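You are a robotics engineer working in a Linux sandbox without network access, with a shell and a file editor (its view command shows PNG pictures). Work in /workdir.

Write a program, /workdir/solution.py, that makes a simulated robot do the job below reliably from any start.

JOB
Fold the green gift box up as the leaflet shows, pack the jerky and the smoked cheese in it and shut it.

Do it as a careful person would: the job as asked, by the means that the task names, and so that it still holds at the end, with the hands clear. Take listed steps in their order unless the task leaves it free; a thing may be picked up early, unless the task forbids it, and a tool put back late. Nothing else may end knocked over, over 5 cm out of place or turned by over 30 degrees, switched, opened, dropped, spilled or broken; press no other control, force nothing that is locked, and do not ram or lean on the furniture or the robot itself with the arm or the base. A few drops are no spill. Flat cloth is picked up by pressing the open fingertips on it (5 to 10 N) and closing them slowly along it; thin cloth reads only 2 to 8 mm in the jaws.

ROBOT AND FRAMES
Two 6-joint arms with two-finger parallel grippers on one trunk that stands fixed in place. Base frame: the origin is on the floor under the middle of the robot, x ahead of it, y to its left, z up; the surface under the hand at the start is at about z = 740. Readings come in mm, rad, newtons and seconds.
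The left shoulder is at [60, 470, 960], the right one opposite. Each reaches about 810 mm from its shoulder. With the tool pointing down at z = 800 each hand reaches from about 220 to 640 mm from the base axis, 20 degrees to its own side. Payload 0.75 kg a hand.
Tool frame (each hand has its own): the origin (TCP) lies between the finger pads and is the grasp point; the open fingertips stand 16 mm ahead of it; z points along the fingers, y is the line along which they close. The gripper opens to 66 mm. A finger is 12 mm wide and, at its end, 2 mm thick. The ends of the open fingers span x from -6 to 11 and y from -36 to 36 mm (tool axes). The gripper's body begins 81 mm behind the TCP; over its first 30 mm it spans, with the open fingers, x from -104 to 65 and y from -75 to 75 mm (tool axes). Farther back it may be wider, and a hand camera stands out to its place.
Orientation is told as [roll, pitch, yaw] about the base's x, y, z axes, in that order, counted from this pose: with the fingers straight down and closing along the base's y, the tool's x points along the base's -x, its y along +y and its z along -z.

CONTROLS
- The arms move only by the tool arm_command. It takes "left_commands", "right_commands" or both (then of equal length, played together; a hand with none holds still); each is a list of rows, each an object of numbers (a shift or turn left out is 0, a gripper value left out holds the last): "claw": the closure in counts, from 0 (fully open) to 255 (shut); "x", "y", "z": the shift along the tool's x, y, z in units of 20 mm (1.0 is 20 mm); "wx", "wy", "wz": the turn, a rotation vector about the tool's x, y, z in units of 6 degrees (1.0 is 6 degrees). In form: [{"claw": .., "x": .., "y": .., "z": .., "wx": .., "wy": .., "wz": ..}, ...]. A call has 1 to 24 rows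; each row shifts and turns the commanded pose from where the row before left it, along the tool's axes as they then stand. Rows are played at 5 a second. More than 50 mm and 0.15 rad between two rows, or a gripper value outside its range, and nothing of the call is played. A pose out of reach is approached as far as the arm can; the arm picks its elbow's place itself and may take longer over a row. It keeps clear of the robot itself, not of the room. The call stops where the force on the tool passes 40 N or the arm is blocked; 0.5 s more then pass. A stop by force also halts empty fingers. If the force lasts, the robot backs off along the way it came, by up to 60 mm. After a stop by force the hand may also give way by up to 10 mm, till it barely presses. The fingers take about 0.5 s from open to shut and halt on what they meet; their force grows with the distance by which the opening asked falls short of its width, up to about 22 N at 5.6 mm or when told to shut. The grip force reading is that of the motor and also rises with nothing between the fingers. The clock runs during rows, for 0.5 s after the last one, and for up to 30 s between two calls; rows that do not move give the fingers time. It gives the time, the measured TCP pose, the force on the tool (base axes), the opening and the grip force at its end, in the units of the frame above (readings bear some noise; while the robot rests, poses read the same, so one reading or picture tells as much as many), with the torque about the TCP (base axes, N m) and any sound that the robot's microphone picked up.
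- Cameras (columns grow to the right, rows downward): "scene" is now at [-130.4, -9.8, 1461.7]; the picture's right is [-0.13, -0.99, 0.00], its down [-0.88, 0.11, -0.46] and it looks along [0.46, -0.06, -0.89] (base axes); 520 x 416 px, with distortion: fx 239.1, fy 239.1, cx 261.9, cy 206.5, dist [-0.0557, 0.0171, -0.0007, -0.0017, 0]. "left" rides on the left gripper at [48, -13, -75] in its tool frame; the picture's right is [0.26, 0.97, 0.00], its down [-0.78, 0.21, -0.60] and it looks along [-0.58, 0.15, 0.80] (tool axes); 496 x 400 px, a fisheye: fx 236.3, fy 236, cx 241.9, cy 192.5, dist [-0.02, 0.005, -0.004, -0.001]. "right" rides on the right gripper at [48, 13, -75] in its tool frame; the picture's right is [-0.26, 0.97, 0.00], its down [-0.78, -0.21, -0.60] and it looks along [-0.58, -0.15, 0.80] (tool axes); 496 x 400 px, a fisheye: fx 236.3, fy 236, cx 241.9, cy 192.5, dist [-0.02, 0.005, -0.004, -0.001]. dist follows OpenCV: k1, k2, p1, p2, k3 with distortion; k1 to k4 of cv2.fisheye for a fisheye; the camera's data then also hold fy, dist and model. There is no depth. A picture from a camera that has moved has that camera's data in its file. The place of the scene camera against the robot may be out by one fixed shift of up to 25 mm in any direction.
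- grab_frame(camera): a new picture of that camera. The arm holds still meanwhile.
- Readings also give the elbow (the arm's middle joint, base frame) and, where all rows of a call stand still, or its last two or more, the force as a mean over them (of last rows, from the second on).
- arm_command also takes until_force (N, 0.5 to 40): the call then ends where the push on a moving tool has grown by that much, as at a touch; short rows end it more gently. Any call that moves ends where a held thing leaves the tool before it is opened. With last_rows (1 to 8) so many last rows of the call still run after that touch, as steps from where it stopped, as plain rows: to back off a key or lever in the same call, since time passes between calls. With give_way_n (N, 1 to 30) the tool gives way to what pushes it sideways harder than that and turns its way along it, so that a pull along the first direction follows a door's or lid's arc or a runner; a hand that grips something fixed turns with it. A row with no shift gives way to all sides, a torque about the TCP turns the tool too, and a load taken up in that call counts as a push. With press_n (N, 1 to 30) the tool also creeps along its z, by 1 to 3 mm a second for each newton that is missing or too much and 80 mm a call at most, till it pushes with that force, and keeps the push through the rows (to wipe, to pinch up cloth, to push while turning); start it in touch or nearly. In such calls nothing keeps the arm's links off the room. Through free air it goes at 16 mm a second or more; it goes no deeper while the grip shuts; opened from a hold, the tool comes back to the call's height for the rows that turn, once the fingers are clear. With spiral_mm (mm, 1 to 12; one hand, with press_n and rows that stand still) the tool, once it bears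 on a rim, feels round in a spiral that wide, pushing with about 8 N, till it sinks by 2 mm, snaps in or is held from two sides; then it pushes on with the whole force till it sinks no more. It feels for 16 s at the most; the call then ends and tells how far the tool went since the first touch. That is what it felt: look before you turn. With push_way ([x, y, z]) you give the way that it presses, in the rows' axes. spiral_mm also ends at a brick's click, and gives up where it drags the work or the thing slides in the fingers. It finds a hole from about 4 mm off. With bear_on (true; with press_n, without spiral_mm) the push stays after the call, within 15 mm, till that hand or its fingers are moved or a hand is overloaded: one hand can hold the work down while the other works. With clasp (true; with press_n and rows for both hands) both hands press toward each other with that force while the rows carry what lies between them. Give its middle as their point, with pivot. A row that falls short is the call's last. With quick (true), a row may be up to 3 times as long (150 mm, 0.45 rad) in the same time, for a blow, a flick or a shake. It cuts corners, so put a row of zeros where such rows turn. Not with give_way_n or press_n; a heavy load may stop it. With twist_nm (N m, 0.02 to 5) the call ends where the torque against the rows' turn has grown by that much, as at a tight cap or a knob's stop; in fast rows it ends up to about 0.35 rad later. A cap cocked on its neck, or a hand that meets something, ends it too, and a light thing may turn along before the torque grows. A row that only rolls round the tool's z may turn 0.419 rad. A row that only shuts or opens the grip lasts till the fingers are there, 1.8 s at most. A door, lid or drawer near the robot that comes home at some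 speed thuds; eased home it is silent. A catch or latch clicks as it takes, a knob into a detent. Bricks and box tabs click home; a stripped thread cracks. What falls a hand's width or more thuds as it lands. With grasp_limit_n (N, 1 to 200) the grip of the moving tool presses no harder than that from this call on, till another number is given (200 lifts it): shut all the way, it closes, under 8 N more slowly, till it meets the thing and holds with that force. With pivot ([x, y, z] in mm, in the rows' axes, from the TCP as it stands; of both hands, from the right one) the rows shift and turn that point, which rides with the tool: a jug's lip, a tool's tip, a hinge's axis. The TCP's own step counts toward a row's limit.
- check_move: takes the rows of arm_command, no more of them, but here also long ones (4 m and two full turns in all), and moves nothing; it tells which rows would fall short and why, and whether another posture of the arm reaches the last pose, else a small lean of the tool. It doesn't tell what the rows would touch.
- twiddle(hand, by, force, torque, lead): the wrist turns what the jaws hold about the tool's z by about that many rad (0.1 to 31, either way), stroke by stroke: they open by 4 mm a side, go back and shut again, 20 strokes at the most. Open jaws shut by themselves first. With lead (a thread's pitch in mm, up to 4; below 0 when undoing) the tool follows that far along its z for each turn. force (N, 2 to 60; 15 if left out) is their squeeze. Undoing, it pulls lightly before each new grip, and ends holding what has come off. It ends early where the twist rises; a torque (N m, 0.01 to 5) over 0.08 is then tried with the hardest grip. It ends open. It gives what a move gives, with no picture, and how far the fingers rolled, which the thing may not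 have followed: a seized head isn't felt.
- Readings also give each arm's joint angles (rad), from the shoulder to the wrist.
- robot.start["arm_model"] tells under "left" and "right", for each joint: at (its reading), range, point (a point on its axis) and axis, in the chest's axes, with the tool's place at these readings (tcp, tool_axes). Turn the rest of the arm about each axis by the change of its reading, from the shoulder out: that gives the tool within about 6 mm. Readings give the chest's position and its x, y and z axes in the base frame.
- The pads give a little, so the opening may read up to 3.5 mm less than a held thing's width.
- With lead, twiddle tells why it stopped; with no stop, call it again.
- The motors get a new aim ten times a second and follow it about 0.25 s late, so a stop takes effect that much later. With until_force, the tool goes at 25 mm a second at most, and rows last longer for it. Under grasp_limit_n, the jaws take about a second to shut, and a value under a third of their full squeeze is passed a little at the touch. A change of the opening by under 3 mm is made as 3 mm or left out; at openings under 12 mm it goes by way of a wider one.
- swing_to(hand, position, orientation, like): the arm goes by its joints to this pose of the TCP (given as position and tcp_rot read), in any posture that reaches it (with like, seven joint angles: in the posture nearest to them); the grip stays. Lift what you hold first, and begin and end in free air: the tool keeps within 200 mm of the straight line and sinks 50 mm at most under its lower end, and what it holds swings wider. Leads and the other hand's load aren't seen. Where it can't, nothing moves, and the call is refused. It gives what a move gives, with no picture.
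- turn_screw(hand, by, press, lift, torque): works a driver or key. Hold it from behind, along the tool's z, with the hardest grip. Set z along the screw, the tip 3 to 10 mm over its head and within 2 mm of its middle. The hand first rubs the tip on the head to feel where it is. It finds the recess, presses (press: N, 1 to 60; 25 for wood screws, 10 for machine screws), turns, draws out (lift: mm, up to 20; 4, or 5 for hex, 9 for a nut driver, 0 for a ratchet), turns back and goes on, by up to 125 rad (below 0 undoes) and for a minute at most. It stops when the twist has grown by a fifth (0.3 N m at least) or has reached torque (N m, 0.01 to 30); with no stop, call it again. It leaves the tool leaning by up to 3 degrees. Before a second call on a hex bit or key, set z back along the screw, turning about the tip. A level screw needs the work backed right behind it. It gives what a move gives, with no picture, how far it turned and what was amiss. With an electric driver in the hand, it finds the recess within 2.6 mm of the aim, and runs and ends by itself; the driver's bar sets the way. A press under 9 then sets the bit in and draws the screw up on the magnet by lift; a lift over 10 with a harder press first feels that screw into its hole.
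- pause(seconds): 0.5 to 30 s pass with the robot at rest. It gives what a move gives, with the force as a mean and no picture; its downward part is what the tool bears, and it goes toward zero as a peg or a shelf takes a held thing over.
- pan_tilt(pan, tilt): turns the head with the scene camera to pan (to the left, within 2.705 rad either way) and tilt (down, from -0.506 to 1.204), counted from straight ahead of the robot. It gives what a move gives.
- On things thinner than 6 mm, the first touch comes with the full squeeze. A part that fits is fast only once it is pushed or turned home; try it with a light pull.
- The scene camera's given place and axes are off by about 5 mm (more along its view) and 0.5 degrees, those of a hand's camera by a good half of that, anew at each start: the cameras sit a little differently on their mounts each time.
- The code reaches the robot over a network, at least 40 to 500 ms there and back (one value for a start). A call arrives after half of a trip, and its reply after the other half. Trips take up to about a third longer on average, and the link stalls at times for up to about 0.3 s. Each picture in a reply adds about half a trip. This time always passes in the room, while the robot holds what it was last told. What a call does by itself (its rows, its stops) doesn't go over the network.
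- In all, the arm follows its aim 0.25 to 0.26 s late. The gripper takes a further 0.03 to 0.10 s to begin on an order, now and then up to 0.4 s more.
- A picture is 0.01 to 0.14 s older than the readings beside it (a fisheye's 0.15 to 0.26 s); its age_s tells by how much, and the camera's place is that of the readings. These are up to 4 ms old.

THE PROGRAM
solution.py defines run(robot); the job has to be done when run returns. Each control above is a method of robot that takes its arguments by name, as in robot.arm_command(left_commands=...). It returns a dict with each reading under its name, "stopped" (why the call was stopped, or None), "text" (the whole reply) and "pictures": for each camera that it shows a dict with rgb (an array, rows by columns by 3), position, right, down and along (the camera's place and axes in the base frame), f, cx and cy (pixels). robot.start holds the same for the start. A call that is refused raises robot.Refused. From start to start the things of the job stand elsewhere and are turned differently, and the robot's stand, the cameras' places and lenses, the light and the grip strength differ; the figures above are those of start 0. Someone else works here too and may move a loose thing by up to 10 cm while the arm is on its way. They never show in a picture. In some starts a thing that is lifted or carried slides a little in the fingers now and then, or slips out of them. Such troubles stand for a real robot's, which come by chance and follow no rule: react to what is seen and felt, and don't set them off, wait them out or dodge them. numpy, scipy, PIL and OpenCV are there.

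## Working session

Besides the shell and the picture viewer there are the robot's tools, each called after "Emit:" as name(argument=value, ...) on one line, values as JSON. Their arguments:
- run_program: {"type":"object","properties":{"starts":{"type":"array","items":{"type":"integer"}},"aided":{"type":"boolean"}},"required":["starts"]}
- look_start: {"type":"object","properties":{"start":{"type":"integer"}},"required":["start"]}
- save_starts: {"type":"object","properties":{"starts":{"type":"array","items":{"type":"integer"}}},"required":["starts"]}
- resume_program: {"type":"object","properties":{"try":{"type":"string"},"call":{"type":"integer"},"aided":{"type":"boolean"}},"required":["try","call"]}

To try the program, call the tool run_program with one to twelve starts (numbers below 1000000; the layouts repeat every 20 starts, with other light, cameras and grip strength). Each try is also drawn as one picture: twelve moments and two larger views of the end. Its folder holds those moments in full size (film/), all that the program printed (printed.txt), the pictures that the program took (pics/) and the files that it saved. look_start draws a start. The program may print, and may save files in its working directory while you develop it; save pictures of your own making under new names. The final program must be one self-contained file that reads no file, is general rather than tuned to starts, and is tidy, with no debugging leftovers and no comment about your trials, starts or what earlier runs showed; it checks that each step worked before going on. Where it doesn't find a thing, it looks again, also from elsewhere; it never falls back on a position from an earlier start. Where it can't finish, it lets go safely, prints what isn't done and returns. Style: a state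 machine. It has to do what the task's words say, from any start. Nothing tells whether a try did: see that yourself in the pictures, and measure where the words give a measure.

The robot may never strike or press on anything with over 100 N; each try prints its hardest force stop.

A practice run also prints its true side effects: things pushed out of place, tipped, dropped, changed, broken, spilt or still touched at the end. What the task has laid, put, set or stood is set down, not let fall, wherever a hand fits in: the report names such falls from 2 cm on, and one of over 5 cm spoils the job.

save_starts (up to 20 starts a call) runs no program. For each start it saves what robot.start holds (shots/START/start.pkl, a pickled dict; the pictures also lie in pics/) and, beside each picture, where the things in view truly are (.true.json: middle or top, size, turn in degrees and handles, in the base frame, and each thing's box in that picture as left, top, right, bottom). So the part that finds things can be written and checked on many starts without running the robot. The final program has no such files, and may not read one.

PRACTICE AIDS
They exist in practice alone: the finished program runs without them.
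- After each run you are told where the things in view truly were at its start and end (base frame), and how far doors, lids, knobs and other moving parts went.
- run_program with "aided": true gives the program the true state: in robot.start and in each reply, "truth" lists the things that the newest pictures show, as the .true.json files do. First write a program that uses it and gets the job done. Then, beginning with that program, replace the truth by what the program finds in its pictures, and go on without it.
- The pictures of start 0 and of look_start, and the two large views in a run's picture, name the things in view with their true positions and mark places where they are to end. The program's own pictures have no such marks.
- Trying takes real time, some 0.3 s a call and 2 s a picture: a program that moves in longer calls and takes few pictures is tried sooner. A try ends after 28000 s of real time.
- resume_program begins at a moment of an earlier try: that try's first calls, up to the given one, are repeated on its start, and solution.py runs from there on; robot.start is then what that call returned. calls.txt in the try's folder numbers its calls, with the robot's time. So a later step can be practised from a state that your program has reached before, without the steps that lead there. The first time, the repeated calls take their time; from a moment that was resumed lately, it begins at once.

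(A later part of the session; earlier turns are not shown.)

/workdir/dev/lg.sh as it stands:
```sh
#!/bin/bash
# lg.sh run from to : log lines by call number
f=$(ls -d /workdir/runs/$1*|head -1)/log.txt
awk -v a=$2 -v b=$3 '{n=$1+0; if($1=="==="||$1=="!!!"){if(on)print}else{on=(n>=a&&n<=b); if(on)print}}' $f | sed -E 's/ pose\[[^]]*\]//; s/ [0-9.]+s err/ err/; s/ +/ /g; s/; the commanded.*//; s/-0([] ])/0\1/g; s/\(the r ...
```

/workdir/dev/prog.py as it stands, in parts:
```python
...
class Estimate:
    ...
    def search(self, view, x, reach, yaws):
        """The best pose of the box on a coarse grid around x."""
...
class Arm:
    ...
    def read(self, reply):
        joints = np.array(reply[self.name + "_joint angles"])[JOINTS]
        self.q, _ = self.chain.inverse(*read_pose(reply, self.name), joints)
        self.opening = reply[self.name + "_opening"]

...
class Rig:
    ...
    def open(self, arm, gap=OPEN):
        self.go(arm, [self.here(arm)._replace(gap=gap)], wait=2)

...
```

```bash
cd /workdir; cat dev/parts/2_vision.py; cat dev/build.py
```

```text
# ---------------------------------------------------------------- seeing

class View:
    """One picture: its lens, its colours against the table's wood, and its green outline."""

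    def __init__(self, camera, picture):
        self.camera = camera
        self.lens = {key: picture[key] for key in ("model", "dist", "f", "fy", "cx", "cy")}
        self.position = vec(*picture["position"])
        self.axes = Rotation.from_matrix(
            np.stack([picture["right"], picture["down"], picture["along"]], 1)).as_matrix()
        self.rgb = cv2.GaussianBlur(picture["rgb"].astype(np.float32), (0, 0), 0.7)
        warmth = self.rgb[..., 0] - self.rgb[..., 2]
        wood = np.median(self.rgb[warmth > 0.6 * np.percentile(warmth, 96)], 0)
        red, green, blue = np.log((self.rgb + 8) / (wood + 8)).transpose(2, 0, 1)
        self.light = np.maximum(red, green)
        self.yellow = (red + green) / 2 - blue
        self.purple = (red + blue) / 2 - green
        self.green = (green - red > 0.3) & (self.purple < -0.1) & (green > -2.1)
        self.woody = (np.abs(self.purple) < 0.1) & (np.abs(self.yellow - 0.08) < 0.2) & (self.light > -1.3)
        self.other = ~self.green & (self.woody | (self.light > -0.45))
        near_green = cv2.dilate(self.green.astype(np.uint8), np.ones((5, 5))) > 0
        self.white = ramp(self.yellow, -0.03, -0.14) * (self.light > -0.45) * ~near_green
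        self.trace_outline()

    def trace_outline(self):
        """Finds the points, with their normals, where green card meets something light."""
        mask = cv2.morphologyEx(self.green.astype(np.uint8), cv2.MORPH_OPEN, np.ones((2, 2)))
        contours, _ = cv2.findContours(mask, cv2.RETR_LIST, cv2.CHAIN_APPROX_NONE)
        points = np.vstack([c[:, 0] for c in contours if len(c) > 30] + [np.zeros((1, 2))])
        soft = cv2.GaussianBlur(mask.astype(np.float32), (0, 0), 2)
        normals = -np.stack([self.sample(np.gradient(soft, axis=a), points) for a in (1, 0)], 1)
        normals /= np.linalg.norm(normals, axis=1, keepdims=True) + 1e-9
        offsets = np.arange(-3.5, 3.6, 0.5)
        across = points[:, None] + normals[:, None] * offsets[:, None]
        profile = self.sample(self.rgb[..., 1] - self.rgb[..., 0], across)
        inside, outside = profile[:, :3].mean(1), profile[:, -3:].mean(1)
        share = np.clip((profile - outside[:, None]) / np.maximum(inside - outside, 1)[:, None], 0, 1)
        points = points + normals * (0.5 * share.sum(1) - 3.75)[:, None]
        keep = (self.sample(self.other, points + 3 * normals) > 0.5) & (inside - outside > 10)
        keep[-1] = True
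        self.edges, self.normals = points[keep], normals[keep]
        self.tree = cKDTree(np.c_[self.edges, 15 * self.normals])

    @staticmethod
    def sample(image, pixels):
        return map_coordinates(image.astype(np.float32), [pixels[..., 1], pixels[..., 0]], order=1)

    def project(self, points, position, axes):
        """The pixels of points in the base frame, with the camera at the given pose."""
        x, y, z = np.moveaxis((points - position) @ axes, -1, 0)
        lens, k = self.lens, self.lens["dist"]
        if lens["model"] == "fisheye":
            radius = np.hypot(x, y) + 1e-9
            angle = np.arctan2(radius, z)
            t = np.minimum(angle, 1.3) ** 2
            scale = angle * (1 + t * (k[0] + t * (k[1] + t * (k[2] + t * k[3])))) / radius
            a, b = x * scale, y * scale
        else:
            x, y = x / np.maximum(z, 1), y / np.maximum(z, 1)
            t = x * x + y * y
            scale = 1 + t * (k[0] + t * (k[1] + t * k[4]))
            a = x * scale + 2 * k[2] * x * y + k[3] * (t + 2 * x * x)
            b = y * scale + 2 * k[3] * x * y + k[2] * (t + 2 * y * y)
        return np.stack([lens["f"] * a + lens["cx"], lens["fy"] * b + lens["cy"]], -1)


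Outline = namedtuple("Outline", "points pixels normals gradient panels")
Fit = namedtuple("Fit", "x spread matched share")


class Estimate:
    """A Kalman filter over the errors of arms and cameras and the pose and folds of the box.

    For each arm it holds six joint offsets, the shift and turn of its camera on the mount and
    the shift of its base. The last six numbers are a picture's own error of pose.
    """

    ARMS = {"left": slice(0, 15), "right": slice(15, 30)}
    SCENE, POSE, FOLDS, JITTER = slice(30, 36), slice(36, 39), slice(39, 53), slice(53, 59)
    ARM_SPREAD = [0.04] * 6 + [3] * 3 + [0.006] * 3 + [3] * 3
    LOOSE = vec(25, 25, 8)
    PAIRS = ("front", "inner"), ("back", "lid")

    def __init__(self, start):
        self.chains = {hand: Chain(start, hand) for hand in self.ARMS}
        self.mounts = {}
        for hand in self.ARMS:
            view, (position, axes) = View(hand, start["pictures"][hand]), read_pose(start, hand)
            self.mounts[hand] = axes.T @ (view.position - position), axes.T @ view.axes
        self.x = np.zeros(59)
        self.spread = np.diag(np.r_[self.ARM_SPREAD * 2, [15] * 3, [0.01] * 3, self.LOOSE,
                                    [0.3] * 14, [0.6] * 3, [0.002] * 3] ** 2)

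    @property
    def pose(self):
        return self.x[self.POSE].copy()

    def index(self, hinge):
        return self.FOLDS.start + HINGES.index(hinge)

    def angle(self, hinge):
        return self.x[self.index(hinge)]

    def doubt(self, hinge):
        return np.sqrt(self.spread[self.index(hinge), self.index(hinge)])

    @staticmethod
    def loosened(spread, where, deviations):
        spread, where = spread.copy(), np.r_[where]
        spread[where, :] = spread[:, where] = 0
        spread[where, where] = np.square(deviations)
        return spread

    def expect(self, hinge, angle, deviation=5.0):
        self.x[self.index(hinge)] = angle
        self.spread = self.loosened(self.spread, self.index(hinge), deviation)

    def expect_pose(self, pose):
        self.x[self.POSE] = pose
        self.spread = self.loosened(self.spread, self.POSE, self.LOOSE)

    def end_calibration(self):
        self.spread = self.loosened(self.spread, slice(0, self.POSE.start), 0)
        self.spread = self.loosened(self.spread, self.JITTER, [1] * 3 + [0.004] * 3)

    def touched(self, hand, q, height):
        """Takes in that the fingertips are at this height with the joints at q."""
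        position, axes, jacobian, _ = self.chains[hand].forward(q + self.x[self.ARMS[hand]][:6])
        row = np.zeros(len(self.x))
        row[self.ARMS[hand]] = np.r_[jacobian[2] + np.cross(jacobian[3:].T, TIP * axes[:, 2])[:, 2],
                                     np.zeros(6), Z]
        error = height - position[2] - TIP * axes[2, 2] - self.x[self.ARMS[hand]][14]
        gain = self.spread @ row / (row @ self.spread @ row + 0.6 ** 2)
        self.x += gain * error
        self.spread -= np.outer(gain, row @ self.spread)

    def view(self, camera, picture, q=None):
        view = View(camera, picture)
        if camera in self.ARMS:
            offset, tilt = self.mounts[camera]
            axes = view.axes @ tilt.T
            view.q, _ = self.chains[camera].inverse(view.position - axes @ offset, axes, q)
        return view

    def camera(self, view, x):
        """The camera's true pose, and how it shifts and turns with each number of x."""
        twists = np.zeros((6, len(x)))
        twists[:, self.JITTER] = np.eye(6)
        if view.camera in self.ARMS:
            errors, (offset, tilt) = x[self.ARMS[view.camera]], self.mounts[view.camera]
            position, axes, jacobian, _ = self.chains[view.camera].forward(view.q + errors[:6])
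            lever = axes @ (offset + errors[6:9])
            jacobian[:3] += np.cross(jacobian[3:].T, lever).T
            twists[:, self.ARMS[view.camera]] = np.c_[jacobian, np.kron(np.eye(2), axes), np.eye(6, 3)]
            position, axes = position + lever + errors[12:], axes @ spin(errors[9:12]) @ tilt
        else:
            twists[:, self.SCENE] = np.eye(6)
            position, axes = view.position + x[self.SCENE][:3], spin(x[self.SCENE][3:]) @ view.axes
        return position + x[self.JITTER][:3], spin(x[self.JITTER][3:]) @ axes, twists

    def placed(self, x):
        """For each panel, the rotation and shift that take it from the blank to the base frame."""
        placed = {"floor": (turn(Z, x[self.POSE][2]), vec(*x[self.POSE][:2], TABLE))}
        for name, angle in zip(HINGES, x[self.FOLDS]):
            panel = PANELS[name]
            rotation, shift = placed[panel.parent]
            fold = turn(np.cross(panel.outward, Z), angle)
            placed[name] = rotation @ fold, shift + rotation @ (panel.hinge - fold @ panel.hinge)
        return placed

    def drawn(self, view, x):
        """The mask of the box's green in the picture, and the rims of the faces that the camera sees.

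        The lid's printed outside is not green, nor are the dark rims beside it.
        """
        def fill(points, value):
            cv2.fillPoly(mask, [np.round(view.project(points, position, axes) * 16).astype(np.int32)], value, shift=4)

        position, axes, _ = self.camera(view, x)
        mask, faces, printed = np.zeros(view.green.shape, np.uint8), [], None
        for name, (rotation, shift) in self.placed(x).items():
            points = RIMS[name][0] @ rotation.T + shift
            side = np.sign((position - points[0]) @ rotation[:, 2])
            points = points + side * CARD / 2 * rotation[:, 2]
            fill(points, 1)
            faces.append((points, RIMS[name][1] @ rotation.T))
            if name == "lid" and side < 0:
                printed = points + np.outer(0.1 * RIMS[name][0][:, 0], rotation[:, 0])
        if printed is not None:
            fill(printed, 0)
        return mask, faces

    def outline(self, view, x):
        """The points of the model that lie on its outline in the picture."""
        position, axes, _ = self.camera(view, x)
        mask, faces = self.drawn(view, x)
        points, directions = (np.vstack(part) for part in zip(*faces))
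        panels = np.repeat(np.arange(len(faces)), [len(face[0]) for face in faces])
        pixels = view.project(points, position, axes)
        slopes = np.stack([view.project(points + 0.1 * e, position, axes) - pixels for e in np.eye(3)], 2) / 0.1
        tangents = np.einsum("nij,nj->ni", slopes, directions)
        normals = tangents[:, ::-1] * [1, -1] / (np.linalg.norm(tangents, axis=1, keepdims=True) + 1e-9)
        ahead, behind = ((view.sample(mask, pixels + s * 2.5 * normals)
                          + view.sample(mask, pixels + s * 4 * normals)) / 2 for s in (1, -1))
        normals[ahead > behind] *= -1
        at_plate = points[:, 0] + (position - points)[:, 0] * np.clip(
            (PLATE_TOP - points[:, 2]) / np.maximum(position[2] - points[:, 2], 1), 0, 1)
        keep = ((np.minimum(ahead, behind) < 0.05) & (np.maximum(ahead, behind) > 0.7)
                & np.all((pixels > 6) & (pixels < np.array(mask.shape[::-1]) - 7), 1)
                & (at_plate > PLATE_EDGE + 12))
        gradient = np.einsum("ni,nij->nj", normals, slopes)
        return Outline(points[keep], pixels[keep], normals[keep], gradient[keep], panels[keep])

    def jacobian(self, view, x, outline):
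        """How far each outline point moves along its normal with each number of x."""
        def by_twist(point):
            return np.c_[outline.gradient, np.cross(outline.points - point, outline.gradient)]
        position, _, twists = self.camera(view, x)
        jacobian, placed = -by_twist(position) @ twists, self.placed(x)
        jacobian[:, self.POSE] = by_twist(placed["floor"][1])[:, [0, 1, 5]] * [1, 1, np.radians(1)]
        for number, name in enumerate(PANELS):
            mine = outline.panels == number
            while name != "floor" and mine.any():
                (rotation, shift), panel = placed[name], PANELS[name]
                axis = rotation @ np.cross(panel.outward, Z) * np.radians(1)
                jacobian[mine, self.index(name)] = by_twist(rotation @ panel.hinge + shift)[mine, 3:] @ axis
                name = panel.parent
        return jacobian

    def fit(self, view, prior, spread, x, slack=1.0):
        """Draws the model's outline, starting at x, onto the outline in the picture."""
        matched, share, narrowed = 0, 0.0, spread
        for _ in range(12):
            outline = self.outline(view, x)
            if len(outline.points) < 10:
                return Fit(prior, spread, 0, 0.0)
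            jacobian = self.jacobian(view, x, outline)
            noise = np.hypot(0.5, 0.8 * np.linalg.norm(outline.gradient, axis=1))
            play = slack * np.sqrt(np.einsum("ni,ij,nj->n", jacobian, spread, jacobian))
            sigma = np.hypot(noise, np.minimum(play, 25 * slack))
            _, nearest = view.tree.query(np.c_[outline.pixels, 15 * outline.normals])
            offsets = view.edges[nearest] - outline.pixels
            errors = np.sum(offsets * outline.normals, 1)
            found = ((np.linalg.norm(offsets, axis=1) < 3 + 3 * sigma)
                     & (np.sum(view.normals[nearest] * outline.normals, 1) > 0.8))
            weights = found / (3 * sigma ** 2) / (1 + (errors / (2 * sigma)) ** 2) ** 2
            narrowed = np.linalg.solve(np.eye(len(x)) + spread @ (jacobian.T * weights) @ jacobian, spread)
            x = prior + narrowed @ (jacobian.T @ (weights * (errors + jacobian @ (x - prior))))
            slack *= 0.6
            good = found & (np.abs(errors) < 2.5 * noise)
            in_sight = good | np.all([view.sample(view.green | view.other, outline.pixels + s * outline.normals) > 0.9
                                      for s in (-5, 5)], 0)
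            matched, share = good.sum(), good.sum() / max(in_sight.sum(), 1)
        return Fit(x, (narrowed + narrowed.T) / 2, matched, share)

    def search(self, view, x, reach, yaws):
        """The best pose of the box on a coarse grid around x."""
        position, axes, _ = self.camera(view, x)
        green, other = (cv2.GaussianBlur(m.astype(np.float32), (0, 0), 1.5) for m in (view.green, view.other))
        steps = np.arange(-reach, reach + 1, 8.0)
        shifts = np.array([(dx, dy, 0) for dx in steps for dy in steps])
        best = -np.inf, x
        for yaw in yaws:
            turned = x.copy()
            turned[self.POSE] += [0, 0, yaw]
            outline = self.outline(view, turned)
            points, gradient = outline.points[::3], outline.gradient[::3]
            outward = 8 * gradient / np.linalg.norm(gradient, axis=1, keepdims=True)
            inner, outer = (view.project(points + s * outward + shifts[:, None], position, axes) for s in (-1, 1))
            scores = np.sum(view.sample(green, inner) * view.sample(other, outer), 1)
            turned[self.POSE] += shifts[scores.argmax()]
            best = max(best, (scores.max(), turned), key=lambda b: b[0])
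        return best[1]

    def scan(self, view, x, hinges):
        """Sets one or two folds of x to the angles that cover the picture's green best."""
        where, costs = [self.index(hinge) for hinge in hinges], []
        ranges = [range(-42 if "flap" in hinge or "ear" in hinge else 0, 131, 6 if len(hinges) == 1 else 9)
                  for hinge in hinges]
        expected, choices = x[where], np.array(list(product(*ranges)), float)
        for angles in choices:
            x[where] = angles
            mask = self.drawn(view, x)[0] > 0
            costs.append(np.count_nonzero(mask & view.other) + np.count_nonzero(~mask & view.green))
        x[where] = choices[np.argmin(costs + 3 * np.abs(choices - expected).sum(1))]

    def observe(self, view, unsure=(), anywhere=False):
        """Takes in a picture and tells whether the box was found in it.

        The folds in unsure are tried through their whole range. A box that is no longer where
        it was is searched for around that place.
        """
        for hinge in unsure:
            self.expect(hinge, self.angle(hinge), 8)
        prior, loose = self.x.copy(), self.loosened(self.spread, self.POSE, self.LOOSE)
        fit = self.fit(view, prior, loose, prior)
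        if fit.share < 0.8 or fit.matched < 40:
            reach, yaws = (200, range(-180, 180, 6)) if anywhere else (120, range(-30, 31, 5))
            moved = self.search(view, prior, reach, yaws)
            other = self.fit(view, moved, loose, moved, 0.4)
            if other.matched * other.share > 1.3 * fit.matched * fit.share:
                fit, prior = other, moved
        pairs = [pair for pair in self.PAIRS if set(pair) <= set(unsure) and fit.share < 0.85]
        for groups in ([[hinge] for hinge in unsure], pairs):
            if groups:
                x, scanned = fit.x.copy(), prior.copy()
                for hinges in groups:
                    self.scan(view, x, hinges)
                where = [self.index(hinge) for hinge in unsure]
                scanned[where] = x[where]
                other = self.fit(view, scanned, loose, x, 0.6)
                if other.matched * other.share > 0.97 * fit.matched * fit.share:
                    fit, prior = other, scanned
        if fit.share < 0.55 or fit.matched < 30:
            return False
        shift = fit.x[self.POSE] - self.pose
        if shift @ np.linalg.solve((fit.spread + self.spread)[self.POSE, self.POSE], shift) < 20:
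            prior[self.POSE] = self.pose
            fit = self.fit(view, prior, self.spread, fit.x, 0.1)
        jitter = np.sqrt(np.diag(self.spread)[self.JITTER])
        self.x, self.spread = fit.x, self.loosened(fit.spread, self.JITTER, jitter)
        self.x[self.JITTER] = 0
        return True

    def from_above(self, view, image, xs, ys, height):
        """An image of the view laid onto a level plane: a row for each x, a column for each y."""
        position, axes, _ = self.camera(view, self.x)
        grid = np.stack(np.meshgrid(xs, ys, [TABLE + height], indexing="ij"), -1)[:, :, 0]
        return view.sample(image, view.project(grid, position, axes))

    def find_pack(self, view, name, low, high):
        """The best match, from 0 to 1, for a pack between two corners, and its x, y and yaw."""
        pack, cell = PACKS[name], 2.0
        if name == "jerky":
            colour = ramp(view.purple, 0.03, 0.12) * ramp(view.light, -0.1, -0.3) * (view.yellow + 2 * view.purple > -0.05)
        else:
            colour = ramp(view.yellow, 0.05, 0.2) * ramp(view.light, -0.6, -0.25) * ramp(view.purple, 0.01, -0.03) * ~view.green
        xs, ys = (np.arange(a - 70, b + 71, cell) for a, b in zip(low, high))
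        body = self.from_above(view, colour, xs, ys, 0.65 * pack.height)
        label = self.from_above(view, view.white, xs, ys, pack.height)
        dx, dy = np.mgrid[-35:36, -35:36] * cell
        best = 0.0, None
        for yaw in range(0, 180, 3):
            def inside(length, width):
                along, across = dx * cos(yaw) + dy * sin(yaw), dy * cos(yaw) - dx * sin(yaw)
                return (np.clip((length / 2 - abs(along)) / cell + 0.5, 0, 1)
                        * np.clip((width / 2 - abs(across)) / cell + 0.5, 0, 1))
            whole, middle = inside(pack.length, pack.width), inside(pack.length * 0.55, pack.width * 0.45)
            ring, around = whole - middle, inside(pack.length + 20, pack.width + 20) - whole
            shape = cv2.filter2D(body, -1, ring / ring.sum() - around / around.sum()).clip(0)
            labelled = cv2.filter2D(label, -1, middle / middle.sum() - ring / ring.sum()).clip(0)
            score = (shape ** 0.65 * labelled ** 0.35)[35:-35, 35:-35]
            i, j = np.unravel_index(score.argmax(), score.shape)
            if score[i, j] > best[0]:
                best = score[i, j], vec(xs[i + 35], ys[j + 35], yaw)
        return best


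import sys,glob
src=''.join(open(f).read() for f in sorted(glob.glob('/workdir/dev/parts/*.py')))
open('/workdir/dev/prog.py','w').write(src)
a=dict(x.split('=',1) for x in sys.argv[1:] if '=' in x)
if 'final' not in sys.argv:
    r=None
    if 'resume' in a: d,c=a['resume'].split('@'); r=sorted(glob.glob(f'/workdir/runs/{d}*'))[0]+f'/state_{c}.pkl'; open(r).close(); print(r)
    src+=open('/workdir/dev/wrap.py').read().replace('RESUME, UNTIL = None, None',f"RESUME, UNTIL = {r!r}, {a.get('until')!r}").replace("PRE = ''",f"PRE = {a.get('pre','')!r}")
open('/workdir/solution.py','w').write(src)
```

```bash
cd /workdir; dev/lg.sh 066_start58 160 231 200 | head -120
```

```text
161 look:967 l[-49 90 149] e[1 0 -1] F[6 -5 -1] o66 box[8 -2 2 0 0]
163 LOOK left True n221 s0.97 err[-6.3 2.7 0. ]
164 look:967 l[5 201 92] e[1 1 2] F[0 -1 3] o66 box[6 -3 2 0 0]
166 LOOK left True n212 s0.91 err[-6.1 1.6 0. ]
167 set_finger_on_blank:1047 l[2 201 57] e[-1 1 4] F[3 0 3] o46 box[6 -2 2 0 0]
168 set_finger_on_blank:1048 l[2 202 20] e[-2 2 3] F[1 0 4] o26 box[6 -2 2 0 0]
169 set_finger_on_blank:1048 l[1 202 3] e[-2 2 0] F[0 1 3] o0 box[6 -2 2 0 0]
170 set_finger_on_blank:1048 l[0 202 3] e[-3 2 0] F[-4 3 9] o0 box[6 -2 2 0 0]
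171 look:967 r[-11 -108 89] e[-3 2 -1] F[-8 -10 2] o66 box[6 -2 2 0 0]
173 LOOK right True n228 s0.97 err[-6.9 1.4 0. ]
174 set_finger_on_blank:1047 r[-8 -108 59] e[0 2 1] F[0 0 4] o0 box[7 -2 2 0 0]
175 set_finger_on_blank:1048 r[-9 -109 22] e[-2 1 0] F[0 2 3] o0 box[7 -2 2 0 0]
176 set_finger_on_blank:1048 r[-9 -109 8] e[-1 1 0] F[-4 -5 5] o0 box[7 -2 2 0 0]
177 set_finger_on_blank:1048 r[-10 -110 8] e[-2 0 0] F[1 0 8] o0 box[7 -2 2 0 0]
178 drag_blank:1080 l[388 373 3] e[-2 1 0] F[-4 1 6] o0 r[386 57 9] e[6 -3 2] F[-2 -5 3] o0 box[392 165 2 2 0]
179 drag_blank:1081 l[388 373 114] e[-3 1 1] F[-1 0 -6] o0 r[383 58 119] e[3 -2 2] F[1 0 -5] o0 box[392 165 2 2 0]
180 rest:960 r[310 -320 201] e[0 0 1] F[6 5 0] o66 box[392 165 2 2 0]
181 look:967 l[-50 92 150] e[0 2 0] F[-1 2 -4] o66 box[3 -5 2 2 0]
183 LOOK left True n220 s0.98 err[-5.7 3.4 -0.1]
184 raise_side:1199 l[-69 59 108] e[1 0 2] F[2 -1 4] o66 box[6 -4 2 0 0]
185 raise_side:1199 l[-77 51 96] e[-1 1 1] F[1 1 3] o66 box[6 -4 2 0 0]
186 raise_side:1200 r[-2 -66 69] e[-2 -1 -1] F[-8 -10 2] o0 box[6 -4 2 0 0]
187 raise_side:1201 r[0 -65 17] e[0 0 0] F[-8 -8 5] o0 box[6 -4 2 0 0]
188 raise_side:1201 r[1 -64 6] e[1 1 3] F[-7 -9 8] o0 box[7 -3 1 0 0]
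189 raise_side:1201 r[0 -65 6] e[0 0 3] F[1 2 17] o0 box[6 -3 1 0 0]
190 look:967 l[-78 50 95] e[-1 0 0] F[-1 1 3] o66 box[6 -4 1 0 0]
192 LOOK left True n173 s0.99 err[-6.7 2.5 -0.1] Ls=-1~2/0
193 raise_side:1209 l[-109 50 55] e[3 0 0] F[1 0 3] o66 box[7 -3 1 0 0]
194 lever_up:1155 l[-110 50 19] e[3 0 3] F[1 -1 3] o66 box[7 -3 1 0 0]
195 lever_up:1155 l[-110 50 5] e[2 0 3] F[2 0 4] o66 box[7 -3 1 0 0]
196 lever_up:1155 l[-113 52 2] e[-1 2 0] F[0 1 10] o66 box[7 -3 1 0 0]
197 lever_up:1156 l[-110 53 2] e[0 3 0] F[-9 2 12] o56 box[7 -3 1 0 0]
198 lever_up:1159 l[-93 54 7] e[14 4 -8] F[-3 1 2] o12 box[7 -3 1 0 0]
199 lever_up:1160 l[-104 53 17] e[5 3 1] F[3 1 1] o65 box[8 -3 1 -1 0]
200 lever_up:1162 l[-112 50 11] e[0 0 1] F[6 -5 -5] o66 box[8 -3 1 -1 0]
201 lever_up:1155 l[-113 51 3] e[0 1 1] F[0 0 3] o66 box[8 -3 1 -1 0]
202 lever_up:1155 l[-113 52 2] e[-1 2 0] F[-1 -1 14] o66 box[8 -3 1 -1 0]
203 lever_up:1156 l[-109 53 2] e[0 3 0] F[-11 4 18] o55 box[8 -3 1 -1 0]
204 lever_up:1159 l[-102 52 19] e[0 2 0] F[-20 10 25] o53 box[8 -4 1 -1 0] Ls=39
205 lever_up:1160 l[-103 51 23] e[3 1 1] F[1 2 4] o66 box[9 -4 1 -2 0] Ls=16
206 lever_up:1162 l[-112 49 10] e[0 -1 0] F[5 -6 -5] o66 box[9 -4 1 -2 0]
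207 sweep_side:1188 l[-47 53 43] e[8 3 2] F[-7 6 2] o66 box[11 -5 1 -3 0]
208 sweep_side:1189 l[-10 58 18] e[9 8 -3] F[-6 5 3] o66 box[11 -5 1 -3 0]
210 sweep_side:1192 l[-69 51 70] e[0 1 2] F[7 -5 -3] o66 box[11 -5 1 -3 0]
211 look:967 l[-56 52 96] e[0 2 1] F[-2 1 -6] o66 box[11 -5 1 -3 0]
213 LOOK left True n178 s0.99 err[-6.9 1.9 0.3] Ls=15~3/17 LFe=-20~10/0
214 raise_side:1209 l[-110 51 57] e[1 1 2] F[2 0 3] o66 box[7 -2 1 0 0]
215 lever_up:1155 l[-110 51 17] e[2 1 1] F[2 -1 3] o66 box[7 -2 1 0 0]
216 lever_up:1155 l[-112 53 2] e[1 3 0] F[0 2 3] o66 box[7 -2 1 0 0]
217 lever_up:1155 l[-112 53 2] e[0 3 0] F[0 2 10] o66 box[7 -2 1 0 0]
218 lever_up:1156 l[-107 53 1] e[2 3 0] F[-10 3 19] o54 box[7 -2 1 0 0]
219 lever_up:1159 l[-100 53 18] e[2 3 -1] F[-19 9 24] o50 box[7 -2 1 0 0] Ls=59
220 lever_up:1160 l[-103 51 23] e[3 1 0] F[5 -2 4] o65 box[8 -2 1 0 0] Ls=28
221 lever_up:1162 l[-112 50 10] e[0 0 0] F[6 -5 -5] o66 box[8 -2 1 0 0]
222 sweep_side:1188 l[-52 50 41] e[3 0 1] F[-11 6 4] o66 box[8 -2 1 0 0] Ls=91
223 sweep_side:1189 l[-18 50 23] e[0 0 4] F[-13 5 19] o66 box[8 -2 1 0 0] Ls=148 LFe=-30 LBe=-30
225 sweep_side:1192 l[-69 50 68] e[1 0 0] F[7 -5 -4] o66 box[8 -2 1 0 0] Ls=88
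226 look:967 l[-56 49 95] e[0 -1 0] F[-2 -1 -5] o66 box[8 -2 1 0 0]
228 LOOK left True n171 s0.99 err[-7.5 1.4 0.1] Ls=87~1/88 LFe=-20~10/-29
229 raise_side:1223 r[2 -61 7] e[3 0 4] F[-1 0 2] o0 box[9 0 2 0 0]
230 raise_side:1223 r[1 -63 62] e[1 -2 -1] F[7 10 -5] o0 box[9 0 2 0 0]
231 raise_side:1224 r[2 -224 81] e[2 1 -2] F[7 7 -5] o0 box[9 0 2 0 0]
=== fold_ears (1,) call 231 t=414
=== END 231 413.7 F=0 T=0 I=17 B=0 Lid=0 Fl=0 Rs=90 Rw=0 RFe=-32 RBe=-32 Ls=88 Lw=0 LFe=-29 LBe=-29
```

```bash
cd /workdir; cat dev/wrap.py | head -80; for r in runs/054_* runs/065_*; do echo "== $r"; grep -E "lever_up:11(5[0-9]|4[0-9]|6[0-9])|===" $r/log.txt | awk '/===/{if($2=="loosen_inner_wall"||$2=="raise_side")printf "\n %s %s: ", $2,$3; next} {print}' | grep -E "^ (loosen|raise)|lever_up" | python3 -c "
import sys,re
out=''
prev=None
lines=sys.stdin.read().split('\n')
for l in lines:
    m=re.search(r'(loosen_inner_wall|raise_side) (\S+): ',l)
    if m: out+='\n  '+m.group(1)[:5]+m.group(2)
    m=re.search(r'lever_up:(\d+) l\[.*?\] e\[(.*?)\] F\[(.*?)\] o(\d+).*?\](.*)',l)
    if m and int(m.group(4))<64: out+=' | o%s e[%s]%s'%(m.group(4),m.group(2),m.group(5))
print(out.strip('\n'))
"; done 2>&1 | cut -c1-220 | head -120
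```

```text
# ======================= development wrapper (not part of the final program)
import pickle, inspect, time, os, traceback
np.set_printoptions(precision=1, suppress=True, linewidth=250)
RESUME, UNTIL = None, None
PRE = ''
TN = {'front': 'front wall', 'top': 'wall top', 'inner': 'inner wall', 'back': 'back wall', 'lid': 'lid', 'flap': 'lid flap'}
SN = {'front': 'F', 'top': 'T', 'inner': 'I', 'back': 'B', 'lid': 'Lid', 'flap': 'Fl'}
for _su, _n in ((FAR, 'right'), (NEAR, 'left')):
    TN['side', _su] = _n + ' side'; TN['wing', _su] = _n + ' lid wing'; SN['side', _su] = _n[0].upper() + 's'; SN['wing', _su] = _n[0].upper() + 'w'
    for _sv, _m in ((FRONT, 'front'), (BACK, 'back')):
        TN['ear', _su, _sv] = f'{_n} {_m} ear'; SN['ear', _su, _sv] = _n[0].upper() + _m[0].upper() + 'e'
D = dict(n=0, T={}, seen=[], clock=0, last={}, rig=None)
def LOG(*a):
    with open('log.txt', 'a') as f: print(*a, file=f)
def where():
    fr = inspect.currentframe(); out = []
    while fr:
        if type(fr.f_locals.get('self')).__name__ == 'Job' and fr.f_code.co_name != 'run': out.append(f'{fr.f_code.co_name}:{fr.f_lineno}')
        fr = fr.f_back
    return out[0] if out else '-'
def tang(h):
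    t = D['T'].get('green gift box ' + TN[h]); return t['now'] if t else None
def tbox():
    b = D['T'].get('green gift box'); return vec(*b['centre'][:2], b['yaw']) if b else None
def I(v): return '[' + ' '.join(f'{x:.0f}' for x in v).replace('-0 ', '0 ') + ']'
_call = Rig.call
def call(self, control, **kw):
    r = _call(self, control, **kw); D['n'] += 1; D['clock'] = r.get('clock', D['clock']); D['rig'] = self
    for t in r.get('truth', []): D['T'][t['name']] = t
    if 'truth' in r: D['seen'] = [t['name'] for t in r['truth']]
    if control in ('arm_command', 'swing_to'):
        t = f"{D['n']:3d} {where()}"
        for a in self.arms:
            if a.name + '_commands' in kw:
                p = self.felt(a); t += f" {a.name[0]}{I(p)} e{I(p - self.here(a).point)} F{I(self.rotation.T @ vec(*r[a.name + '_ft_force']))} o{a.opening:.0f}" + (f"({a.opening:.1f},{r[a.name + '_grip_force']:.1f}N) FTI={tang('front'):.1f}/{tang('top'):.1f}/{tang('inner'):.1f}" if 'latch' in t and a.name == 'right' and tang('top') else '')
                if not a.push.any() and p[2] > 70 and a.opening > 20:
                    with open('flog.txt', 'a') as f: print(a.name, *a.sliding.round(2), *((a.chain.inverse(*a.commanded, a.q)[0] - a.q) * 1000).round(1), *(a.lag(a.aim, a.sliding) * 1000).round(1), *a.q.round(3), file=f)
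        b = tbox()
        if b is not None:
            tb = D['T']['green gift box']
            t += f" box{I(np.r_[(self.rotation.T @ (vec(*tb['centre']) - self.origin)), b[2] - np.degrees(np.arctan2(self.rotation[1, 0], self.rotation[0, 0])), tb['tilt']])}"
            for h in HINGES:
                v = tang(h)
                if v is not None and abs(v - D['last'].get(h, 0)) > 2.5: t += f' {SN[h]}={v:.0f}'; D['last'][h] = v
        extra = [l for l in r['text'].splitlines() if not re.match(r'(clock|left_|right_|chest|head|left joints|right joints|truth|stops so far)', l)]
        LOG(t, *[e[:200] for e in extra])
    return r
Rig.call = call
_picture = Rig.picture
def picture(self, camera):
    got = {}
    v0 = Estimate.view
    def view(s, cam, pic, q=None): got.update(cam=cam, pic=pic, q=q); return v0(s, cam, pic, q)
    Estimate.view = view
    try: v = _picture(self, camera)
    finally: Estimate.view = v0
    v.got = got; dump(v, ()); return v
def dump(v, unsure, x=None, P=None):
    e = D['rig'].estimate
    pickle.dump(dict(v.got, x=e.x.copy(), P=e.spread.copy(), unsure=unsure, T=dict(D['T']), seen=D['seen'], where=where(), chains={h: c.__dict__ for h, c in e.chains.items()}, mounts=e.mounts), open(f"look_{D['n']:03d}.pkl", 'wb'))
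Rig.picture = picture
_observe = Estimate.observe
def observe(self, view, unsure=(), anywhere=False):
    dump(view, unsure); t0 = time.process_time(); ok = _observe(self, view, unsure, anywhere); dt = time.process_time() - t0
    f = self.fit(view, self.x, self.spread, self.x, 0.05); b = tbox()
    t = f"{D['n']:3d} LOOK {view.camera} {ok} n{f.matched} s{f.share:.2f} {dt:.1f}s pose{self.pose}" + (f' err{self.pose - b}' if b is not None else '')
    for h in HINGES:
        v = tang(h)
        if h in unsure or (v is not None and abs(v - self.angle(h)) > 3): t += f' {SN[h]}={self.angle(h):.0f}~{self.doubt(h):.0f}' + (f'/{v:.0f}' + ('' if 'green gift box ' + TN[h] in D['seen'] else '?') if v is not None else '')
    LOG(t); return ok
Estimate.observe = observe
_find = Estimate.find_pack
def find_pack(self, view, name, low, high):
    s, p = _find(self, view, name, low, high); t = D['T'].get(name)
    LOG(f"{D['n']:3d} PACK {view.camera} {name} {s:.2f} {p}", (f"err{p[:2] - t['centre'][:2]} {(p[2] - t['yaw'] + 90) % 180 - 90:.0f}" if t and p is not None else '')); return s, p
Estimate.find_pack = find_pack
def save(job, state):
    e = job.box
== runs/054_start22
  loose() | o54 e[0 -2 1] T=19 I=15 | o48 e[0 -2 2] T=11 I=33
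  raise(1,) | o34 e[-8 -1 -4] Rs=5 | o50 e[5 1 0] Rs=43
  raise(-1,) | o56 e[0 1 -0] Ls=28 | o52 e[-2 2 -0] Ls=49
== runs/054_start23
  loose() | o54 e[-1 -2 1] T=19 I=14 | o49 e[0 -3 2] T=13 I=32
  raise(1,) | o32 e[-9 0 -5] Rs=5 | o50 e[5 1 0] Rs=43
  raise(-1,) | o56 e[-1 3 -1] Ls=28 | o52 e[-2 3 -1] Ls=48
== runs/054_start24
  loose() | o54 e[-1 -1 0] T=16 I=18 | o48 e[2 -1 1] T=8 I=39
  raise(1,) | o51 e[2 4 -1] Rs=26 | o49 e[2 1 -0] Rs=47
  raise(-1,) | o56 e[-1 2 -0] Ls=28 | o52 e[-2 2 -0] Ls=50
== runs/054_start26
  loose() | o54 e[-1 -2 1] T=20 I=14 | o50 e[1 0 1] T=14 I=31
  raise(1,) | o59 e[-1 -1 1] Rs=30 | o49 e[4 0 0] Rs=49
  raise(-1,) | o37 e[8 1 -4] Ls=6 | o56 e[0 1 0] Ls=48
== runs/054_start28
  loose() | o54 e[-3 -4 1] T=19 I=15 | o53 e[-2 -4 1] T=17 I=32
  raise(1,) | o40 e[-8 -1 -4] Rs=5 | o49 e[6 -2 -0] Rs=43
  raise(-1,) | o58 e[0 2 -0] Ls=29 | o54 e[-1 4 -0] Ls=51
== runs/054_start33
  loose() | o54 e[1 -1 1] T=14 I=20 | o48 e[0 -2 1] T=7 I=41
  raise(1,) | o32 e[-9 0 -5] Rs=5 | o49 e[5 0 -0] Rs=43
  raise(-1,) | o58 e[0 2 -0] Ls=29 | o54 e[-1 2 -0] Ls=51
== runs/054_start37
  loose() | o54 e[0 -3 1] T=19 I=15 | o48 e[0 -3 1] T=12 I=32
  raise(1,) | o52 e[3 1 -1] Rs=27 | o50 e[1 -1 -0] Rs=46
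  raise(-1,) | o59 e[0 2 -0] Ls=29 | o55 e[-1 2 -0] Ls=52
== runs/054_start39
  loose() | o18 e[-2 8 -9] | o52 e[1 -1 2] T=14 I=32
  raise(1,) | o40 e[-4 1 -3] Rs=8 | o50 e[2 -1 -0] Rs=45
  raise(-1,) | o56 e[-2 3 -0] Ls=28 | o52 e[-4 3 -1] Ls=48
== runs/065_start44
  loose() | o57 e[1 0 0] | o53 e[-1 -2 1] T=13 I=21 | o52 e[0 1 0] | o48 e[0 -3 1] T=7 I=41
  raise(1,) | o60 e[0 1 0] | o30 e[-9 0 -5] Rs=4 | o54 e[-1 -1 0] | o50 e[3 -1 0] Rs=41
  raise(-1,) | o60 e[0 0 0] | o33 e[5 0 -4] Ls=3 | o57 e[-1 -1 0] | o50 e[-5 -1 -0] Ls=40
== runs/065_start47
  loose() | o56 e[2 -1 -0] | o54 e[0 -2 1] T=13 I=21 | o49 e[0 2 -0] | o48 e[1 -2 0] T=5 I=42
  raise(1,) | o60 e[0 -1 -1] | o40 e[-6 -2 -3] Rs=4 | o58 e[1 -1 -0] | o49 e[5 -1 0] Rs=41
  raise(-1,) | o58 e[-1 2 -0] | o56 e[-1 2 -0] Ls=28 | o56 e[-1 2 0] | o52 e[-3 3 -0] Ls=49
== runs/065_start48
  loose() | o58 e[0 -1 0] | o20 e[-3 7 -8] | o53 e[-1 2 0] | o48 e[-1 -2 0] T=7 I=36
  raise(1,) | o61 e[0 -1 -1] | o14 e[-12 0 -9] Rs=5 | o54 e[-2 0 -1] | o50 e[1 -1 -1] Rs=42
  raise(-1,) | o59 e[0 1 0] | o57 e[0 2 -0] Ls=28 | o63 e[-4 2 0] Ls=9 | o57 e[0 1 0] | o51 e[-3 2 -1] Ls=49
== runs/065_start49
  loose() | o59 e[3 0 0] | o53 e[1 -1 0] T=16 I=18 | o50 e[0 3 -0] | o48 e[0 0 -0] T=8 I=38
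  raise(1,) | o61 e[0 0 -1] | o26 e[-10 -1 -7] Rs=6 | o53 e[-2 0 -1] | o50 e[1 -1 -1] Rs=43
  raise(-1,) | o57 e[-1 1 -0] | o32 e[5 1 -5] Ls=7 | o57 e[1 1 -0] | o52 e[-2 1 -1] Ls=45
== runs/065_start50
  loose() | o59 e[0 2 -1] | o54 e[-1 -1 -0] T=18 I=16 | o54 e[0 3 -1] | o52 e[0 1 1] T=16 I=31
  raise(1,) | o61 e[0 1 -0] | o42 e[-4 2 -3] Rs=9 | o57 e[0 1 -0] | o49 e[4 2 -0] Rs=47
  raise(-1,) | o56 e[-2 2 0] | o31 e[3 1 -5] | o55 e[-1 3 -0] | o14 e[3 0 -9]
  raise(-1,)
  raise(-1,)
  raise(-1,)
  raise(-1,)
  raise(-1,) | o58 e[-2 2 -0] | o56 e[-2 2 -0] Ls=28 | o56 e[-2 2 -0] | o51 e[-4 1 -1] Ls=48
== runs/065_start51
  loose() | o59 e[2 -1 2] | o54 e[1 -2 2] T=18 I=16 | o52 e[1 2 1] | o48 e[1 -3 2] T=11 I=33
  raise(1,) | o60 e[0 1 0] | o51 e[2 4 -1] Rs=26 | o55 e[-2 1 -0] | o49 e[2 0 -0] Rs=48
  raise(-1,) | o58 e[-2 2 0] | o56 e[-1 2 -0] Ls=28 | o58 e[-1 0 0] | o55 e[0 1 0] Ls=51
== runs/065_start52
  loose() | o57 e[1 -1 2] | o54 e[-1 -2 2] T=15 I=19 | o52 e[0 3 1] | o48 e[0 -1 2] T=8 I=38
  raise(1,) | o59 e[1 0 0] | o29 e[-9 0 -5] Rs=6 | o57 e[0 0 0] | o50 e[5 0 1] Rs=43
  raise(-1,) | o58 e[0 1 1] | o48 e[3 1 -1] Ls=8 | o58 e[0 2 1] | o54 e[-1 2 1] Ls=49
== runs/065_start54
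  loose() | o57 e[2 0 0] | o54 e[1 -2 1] T=14 I=20 | o53 e[1 3 -0] | o48 e[1 -2 1] T=8 I=41
  raise(1,) | o60 e[0 0 0] | o55 e[2 1 1] Rs=28 | o57 e[-1 0 0] | o49 e[4 -1 0] Rs=47
  raise(-1,) | o59 e[1 1 -0] | o57 e[0 1 0] Ls=28 | o58 e[0 1 0] | o54 e[0 0 0] Ls=51
== runs/065_start55
  loose() | o60 e[1 1 0] | o54 e[0 -2 1] T=19 I=15 | o51 e[1 2 0] | o11 e[1 7 -12]
  raise(1,) | o59 e[1 0 -0] | o28 e[-9 0 -6] Rs=5 | o54 e[-1 0 -0] | o50 e[2 0 -1] Rs=43
  raise(-1,) | o60 e[0 1 1] | o59 e[1 0 1] Ls=29 | o59 e[0 0 1] | o54 e[0 0 1] Ls=52
== runs/065_start56
  loose() | o58 e[1 -1 -0] | o35 e[-2 3 -5] | o53 e[0 2 -1] | o48 e[0 -2 1] T=10 I=34
  raise(1,) | o60 e[1 0 -0] | o28 e[-8 2 -6] Rs=8 | o55 e[-2 -1 -1] | o50 e[1 -1 -1] Rs=45
  raise(-1,) | o57 e[-1 1 0] | o53 e[-3 1 -1] Ls=27 | o56 e[-1 1 0] | o50 e[-5 1 -1] Ls=47
== runs/065_start58
  loose() | o57 e[1 0 -0] | o54 e[0 -1 -0] T=14 I=20 | o52 e[0 2 -1] | o48 e[0 -1 -0] T=7 I=41
  raise(1,) | o61 e[1 0 0] | o0 e[-14 1 -11] Rs=7 | o54 e[-1 0 -0] | o50 e[2 0 -1] Rs=45
  raise(-1,) | o56 e[-1 3 0] | o5 e[1 4 -8] | o56 e[-1 3 -0] | o12 e[1 2 -8] | o54 e[-1 3 -0] | o17 e[-2 4 -7] | o51 e[-3 2 -1] | o0 e[-1 1 -10]
  raise(-1,) | o55 e[-1 3 -0] | o18 e[2 3 -7] | o53 e[-1 4 -0] | o3 e[0 2 -10] | o51 e[-2 4 -0] | o9 e[-3 5 -8] | o52 e[-1 4 -0] | o0 e[-1 4 -9]
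  raise(-1,) | o56 e[-1 2 -0] | o23 e[3 2 -7] | o55 e[-1 2 -0] | o0 e[0 2 -11] | o54 e[-1 2 -0] | o13 e[-1 3 -7] | o52 e[-2 1 -0] | o0 e[-2 1 -9] | o51 e[-3 2 -0] | o8 e[-4 3 -7] | o52 e[-3 2 -0] | o0 e[-2 0 -8]
  raise(-1,) | o54 e[-2 1 -0] | o18 e[-1 3 -7] | o55 e[-1 1 -0] | o0 e[1 1 -10] | o55 e[-1 2 -0] | o16 e[0 2 -7] | o53 e[-2 2 -0] | o0 e[0 0 -9]
  raise(-1,) | o54 e[-2 0 -0] | o23 e[2 2 -7] | o53 e[-2 2 -0] | o0 e[1 3 -10]
  raise(-1,) | o57 e[-1 1 -0] | o19 e[2 2 -7] | o54 e[-1 1 -0] | o0 e[1 0 -10] | o55 e[-2 1 -0] | o12 e[-1 2 -8] | o52 e[-3 2 0] | o0 e[0 0 -9] | o63 e[-5 0 0] | o55 e[-1 2 -0] | o20 e[1 2 -6] | o53 e[-2 2 -0] | o0 e[2 1
== runs/065_start59
  loose() | o59 e[0 0 -0] | o40 e[-3 4 -4] | o51 e[-1 1 0] | o49 e[0 -2 1] T=10 I=33
  raise(1,) | o62 e[0 3 -1] | o57 e[1 3 0] Rs=30 | o56 e[-2 1 -0] | o49 e[2 1 -0] Rs=49
  raise(-1,) | o56 e[-2 2 0] | o40 e[3 1 -4] Ls=6 | o56 e[-2 1 -0] | o50 e[-4 2 -1] Ls=44
```

```bash
cd /workdir; python3 - <<'E'
import glob,re
for r in sorted(glob.glob('runs/054_*')+glob.glob('runs/065_*')+glob.glob('runs/066_*')):
    L=open(r+'/log.txt').read().split('\n'); out=[]; st=None
    for i,l in enumerate(L):
        if l.startswith('==='): st=l.split()[2]
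        if 'sweep_side' in l and 'sweep_side' in L[i-1] and 'sweep_side' not in L[i-2]:
            m=re.search(r'e\[(.*?)\] F\[(.*?)\].*?\](.*)',l); s=re.search(r'[LR]s=(\d+)',m.group(3))
            look=next((x for x in L[i:i+6] if 'LOOK' in x),''); k=re.search(r'[LR]s=(\S+)',look)
            out.append(f"{st[1:3]} e[{m.group(1)}] {s.group(1) if s else '-'} {k.group(1) if k else ''}")
    print(r[5:],' | '.join(out)[:260])
E
```

```text
054_start22 1, e[-2 0 5] 144 84~1/84 | 1, e[1 0 5] 149 91~0/92 | -1 e[3 -1 4] 145 85~1/84 | -1 e[1 2 3] 152 92~1/92
054_start23 1, e[-2 -1 4] 144 83~1/83 | 1, e[0 2 5] 150 91~0/92 | -1 e[4 0 4] 144 83~1/83 | -1 e[-1 2 3] 151 91~1/91
054_start24 1, e[-3 -1 4] 143 82~1/83 | 1, e[0 0 6] 148 91~0/92 | -1 e[4 -2 4] 145 84~1/84 | -1 e[2 2 2] 153 92~1/92
054_start26 1, e[0 1 4] 144 84~0/84 | 1, e[2 0 4] 149 91~0/92 | -1 e[4 -3 3] 146 84~1/84 | -1 e[1 1 1] 155 92~1/93
054_start28 1, e[1 0 3] 144 85~0/85 | 1, e[-1 -1 2] 152 93~0/93 | -1 e[-2 0 0] 148 87~1/87
054_start33 1, e[1 1 4] 144 84~1/84 | 1, e[1 -1 4] 148 91~0/91 | -1 e[2 -2 3] 146 85~1/85 | -1 e[2 1 1] 154 92~1/93
054_start37 1, e[-2 -1 3] 143 84~1/83 | 1, e[1 0 4] 149 92~0/92 | -1 e[-1 -1 2] 148 86~1/87
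054_start39 1, e[-2 -2 4] 143 83~1/84 | 1, e[0 0 6] 148 92~0/92 | -1 e[4 0 4] 145 85~1/84 | -1 e[2 2 4] 152 92~1/93
065_start44 1, e[-2 -3 4] 142 81~1/82 | 1, e[2 -2 7] 146 89~0/89 | -1 e[6 -2 3] 141 81~1/81 | -1 e[1 0 3] 152 92~1/92
065_start47 1, e[-1 -2 4] 144 84~1/84 | 1, e[0 0 5] 149 91~0/92 | -1 e[0 -2 3] 147 86~1/86
065_start48 1, e[-4 -2 4] 142 81~1/82 | 1, e[1 -1 6] 148 90~0/90 | -1 e[2 -3 3] 146 85~1/84 | -1 e[3 1 2] 153 93~1/92
065_start49 1, e[-4 -3 3] 141 81~1/82 | 1, e[1 -2 6] 148 90~0/91 | -1 e[6 0 2] 139 79~1/80 | -1 e[0 1 3] 151 91~1/92
065_start50 1, e[-2 1 4] 143 83~1/83 | 1, e[1 0 6] 148 91~0/91 | -1 e[9 6 -3] - 47~2/0 | -1 e[7 5 -3] - 48~2/0 | -1 e[5 4 -5] - 49~2/0 | -1 e[8 6 -3] - 49~2/0 | -1 e[6 5 -4] - 50~2/0 | -1 e[4 6 -4] - 50~2/0 | -1 e[7 6 -4] - 49~2/0 | -1 e[6 6 -5] - 50~2/0 | -1 e[5 7 -4] - 
065_start51 1, e[-2 -3 5] 143 83~1/83 | 1, e[0 -2 6] 148 91~0/92 | -1 e[1 -2 3] 146 85~1/84 | -1 e[2 2 3] 153 92~1/92
065_start52 1, e[2 0 4] 144 85~1/84 | 1, e[0 -1 5] 149 92~0/92 | -1 e[2 -1 3] 147 86~1/86
065_start54 1, e[-1 0 5] 143 84~1/84 | 1, e[0 0 6] 149 92~0/92 | -1 e[4 -2 4] 145 85~1/85
065_start55 1, e[-2 -3 4] 143 82~1/82 | 1, e[0 -2 7] 148 90~0/91 | -1 e[2 -3 3] 148 86~1/86
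065_start56 1, e[-2 -2 5] 143 84~1/84 | 1, e[0 -1 6] 148 91~0/92 | -1 e[4 -1 4] 145 84~1/84 | -1 e[3 0 3] 152 92~1/92
065_start58 1, e[-3 -1 4] 143 82~1/82 | 1, e[0 -1 6] 148 91~0/91 | -1 e[7 7 -3] - 51~2/0 | -1 e[6 8 -2] - -0~2/0 | -1 e[5 6 -3] - -0~2/0 | -1 e[8 8 -3] - -0~2/0 | -1 e[6 8 -3] - 49~2/0 | -1 e[5 8 -4] - 50~2/0 | -1 e[6 8 -3] - 1~2/0 | -1 e[5 7 -3] - 1~2/0 | -1 e[3 6 -3] - 
065_start59 1, e[-5 -2 6] 143 83~1/83 | 1, e[0 0 6] 148 89~0/89 | -1 e[5 0 4] 139 79~1/80 | -1 e[-1 0 4] 149 90~1/90
066_start58 -1 e[9 8 -3] - 15~3/17 | -1 e[0 0 4] 148 87~1/88
```

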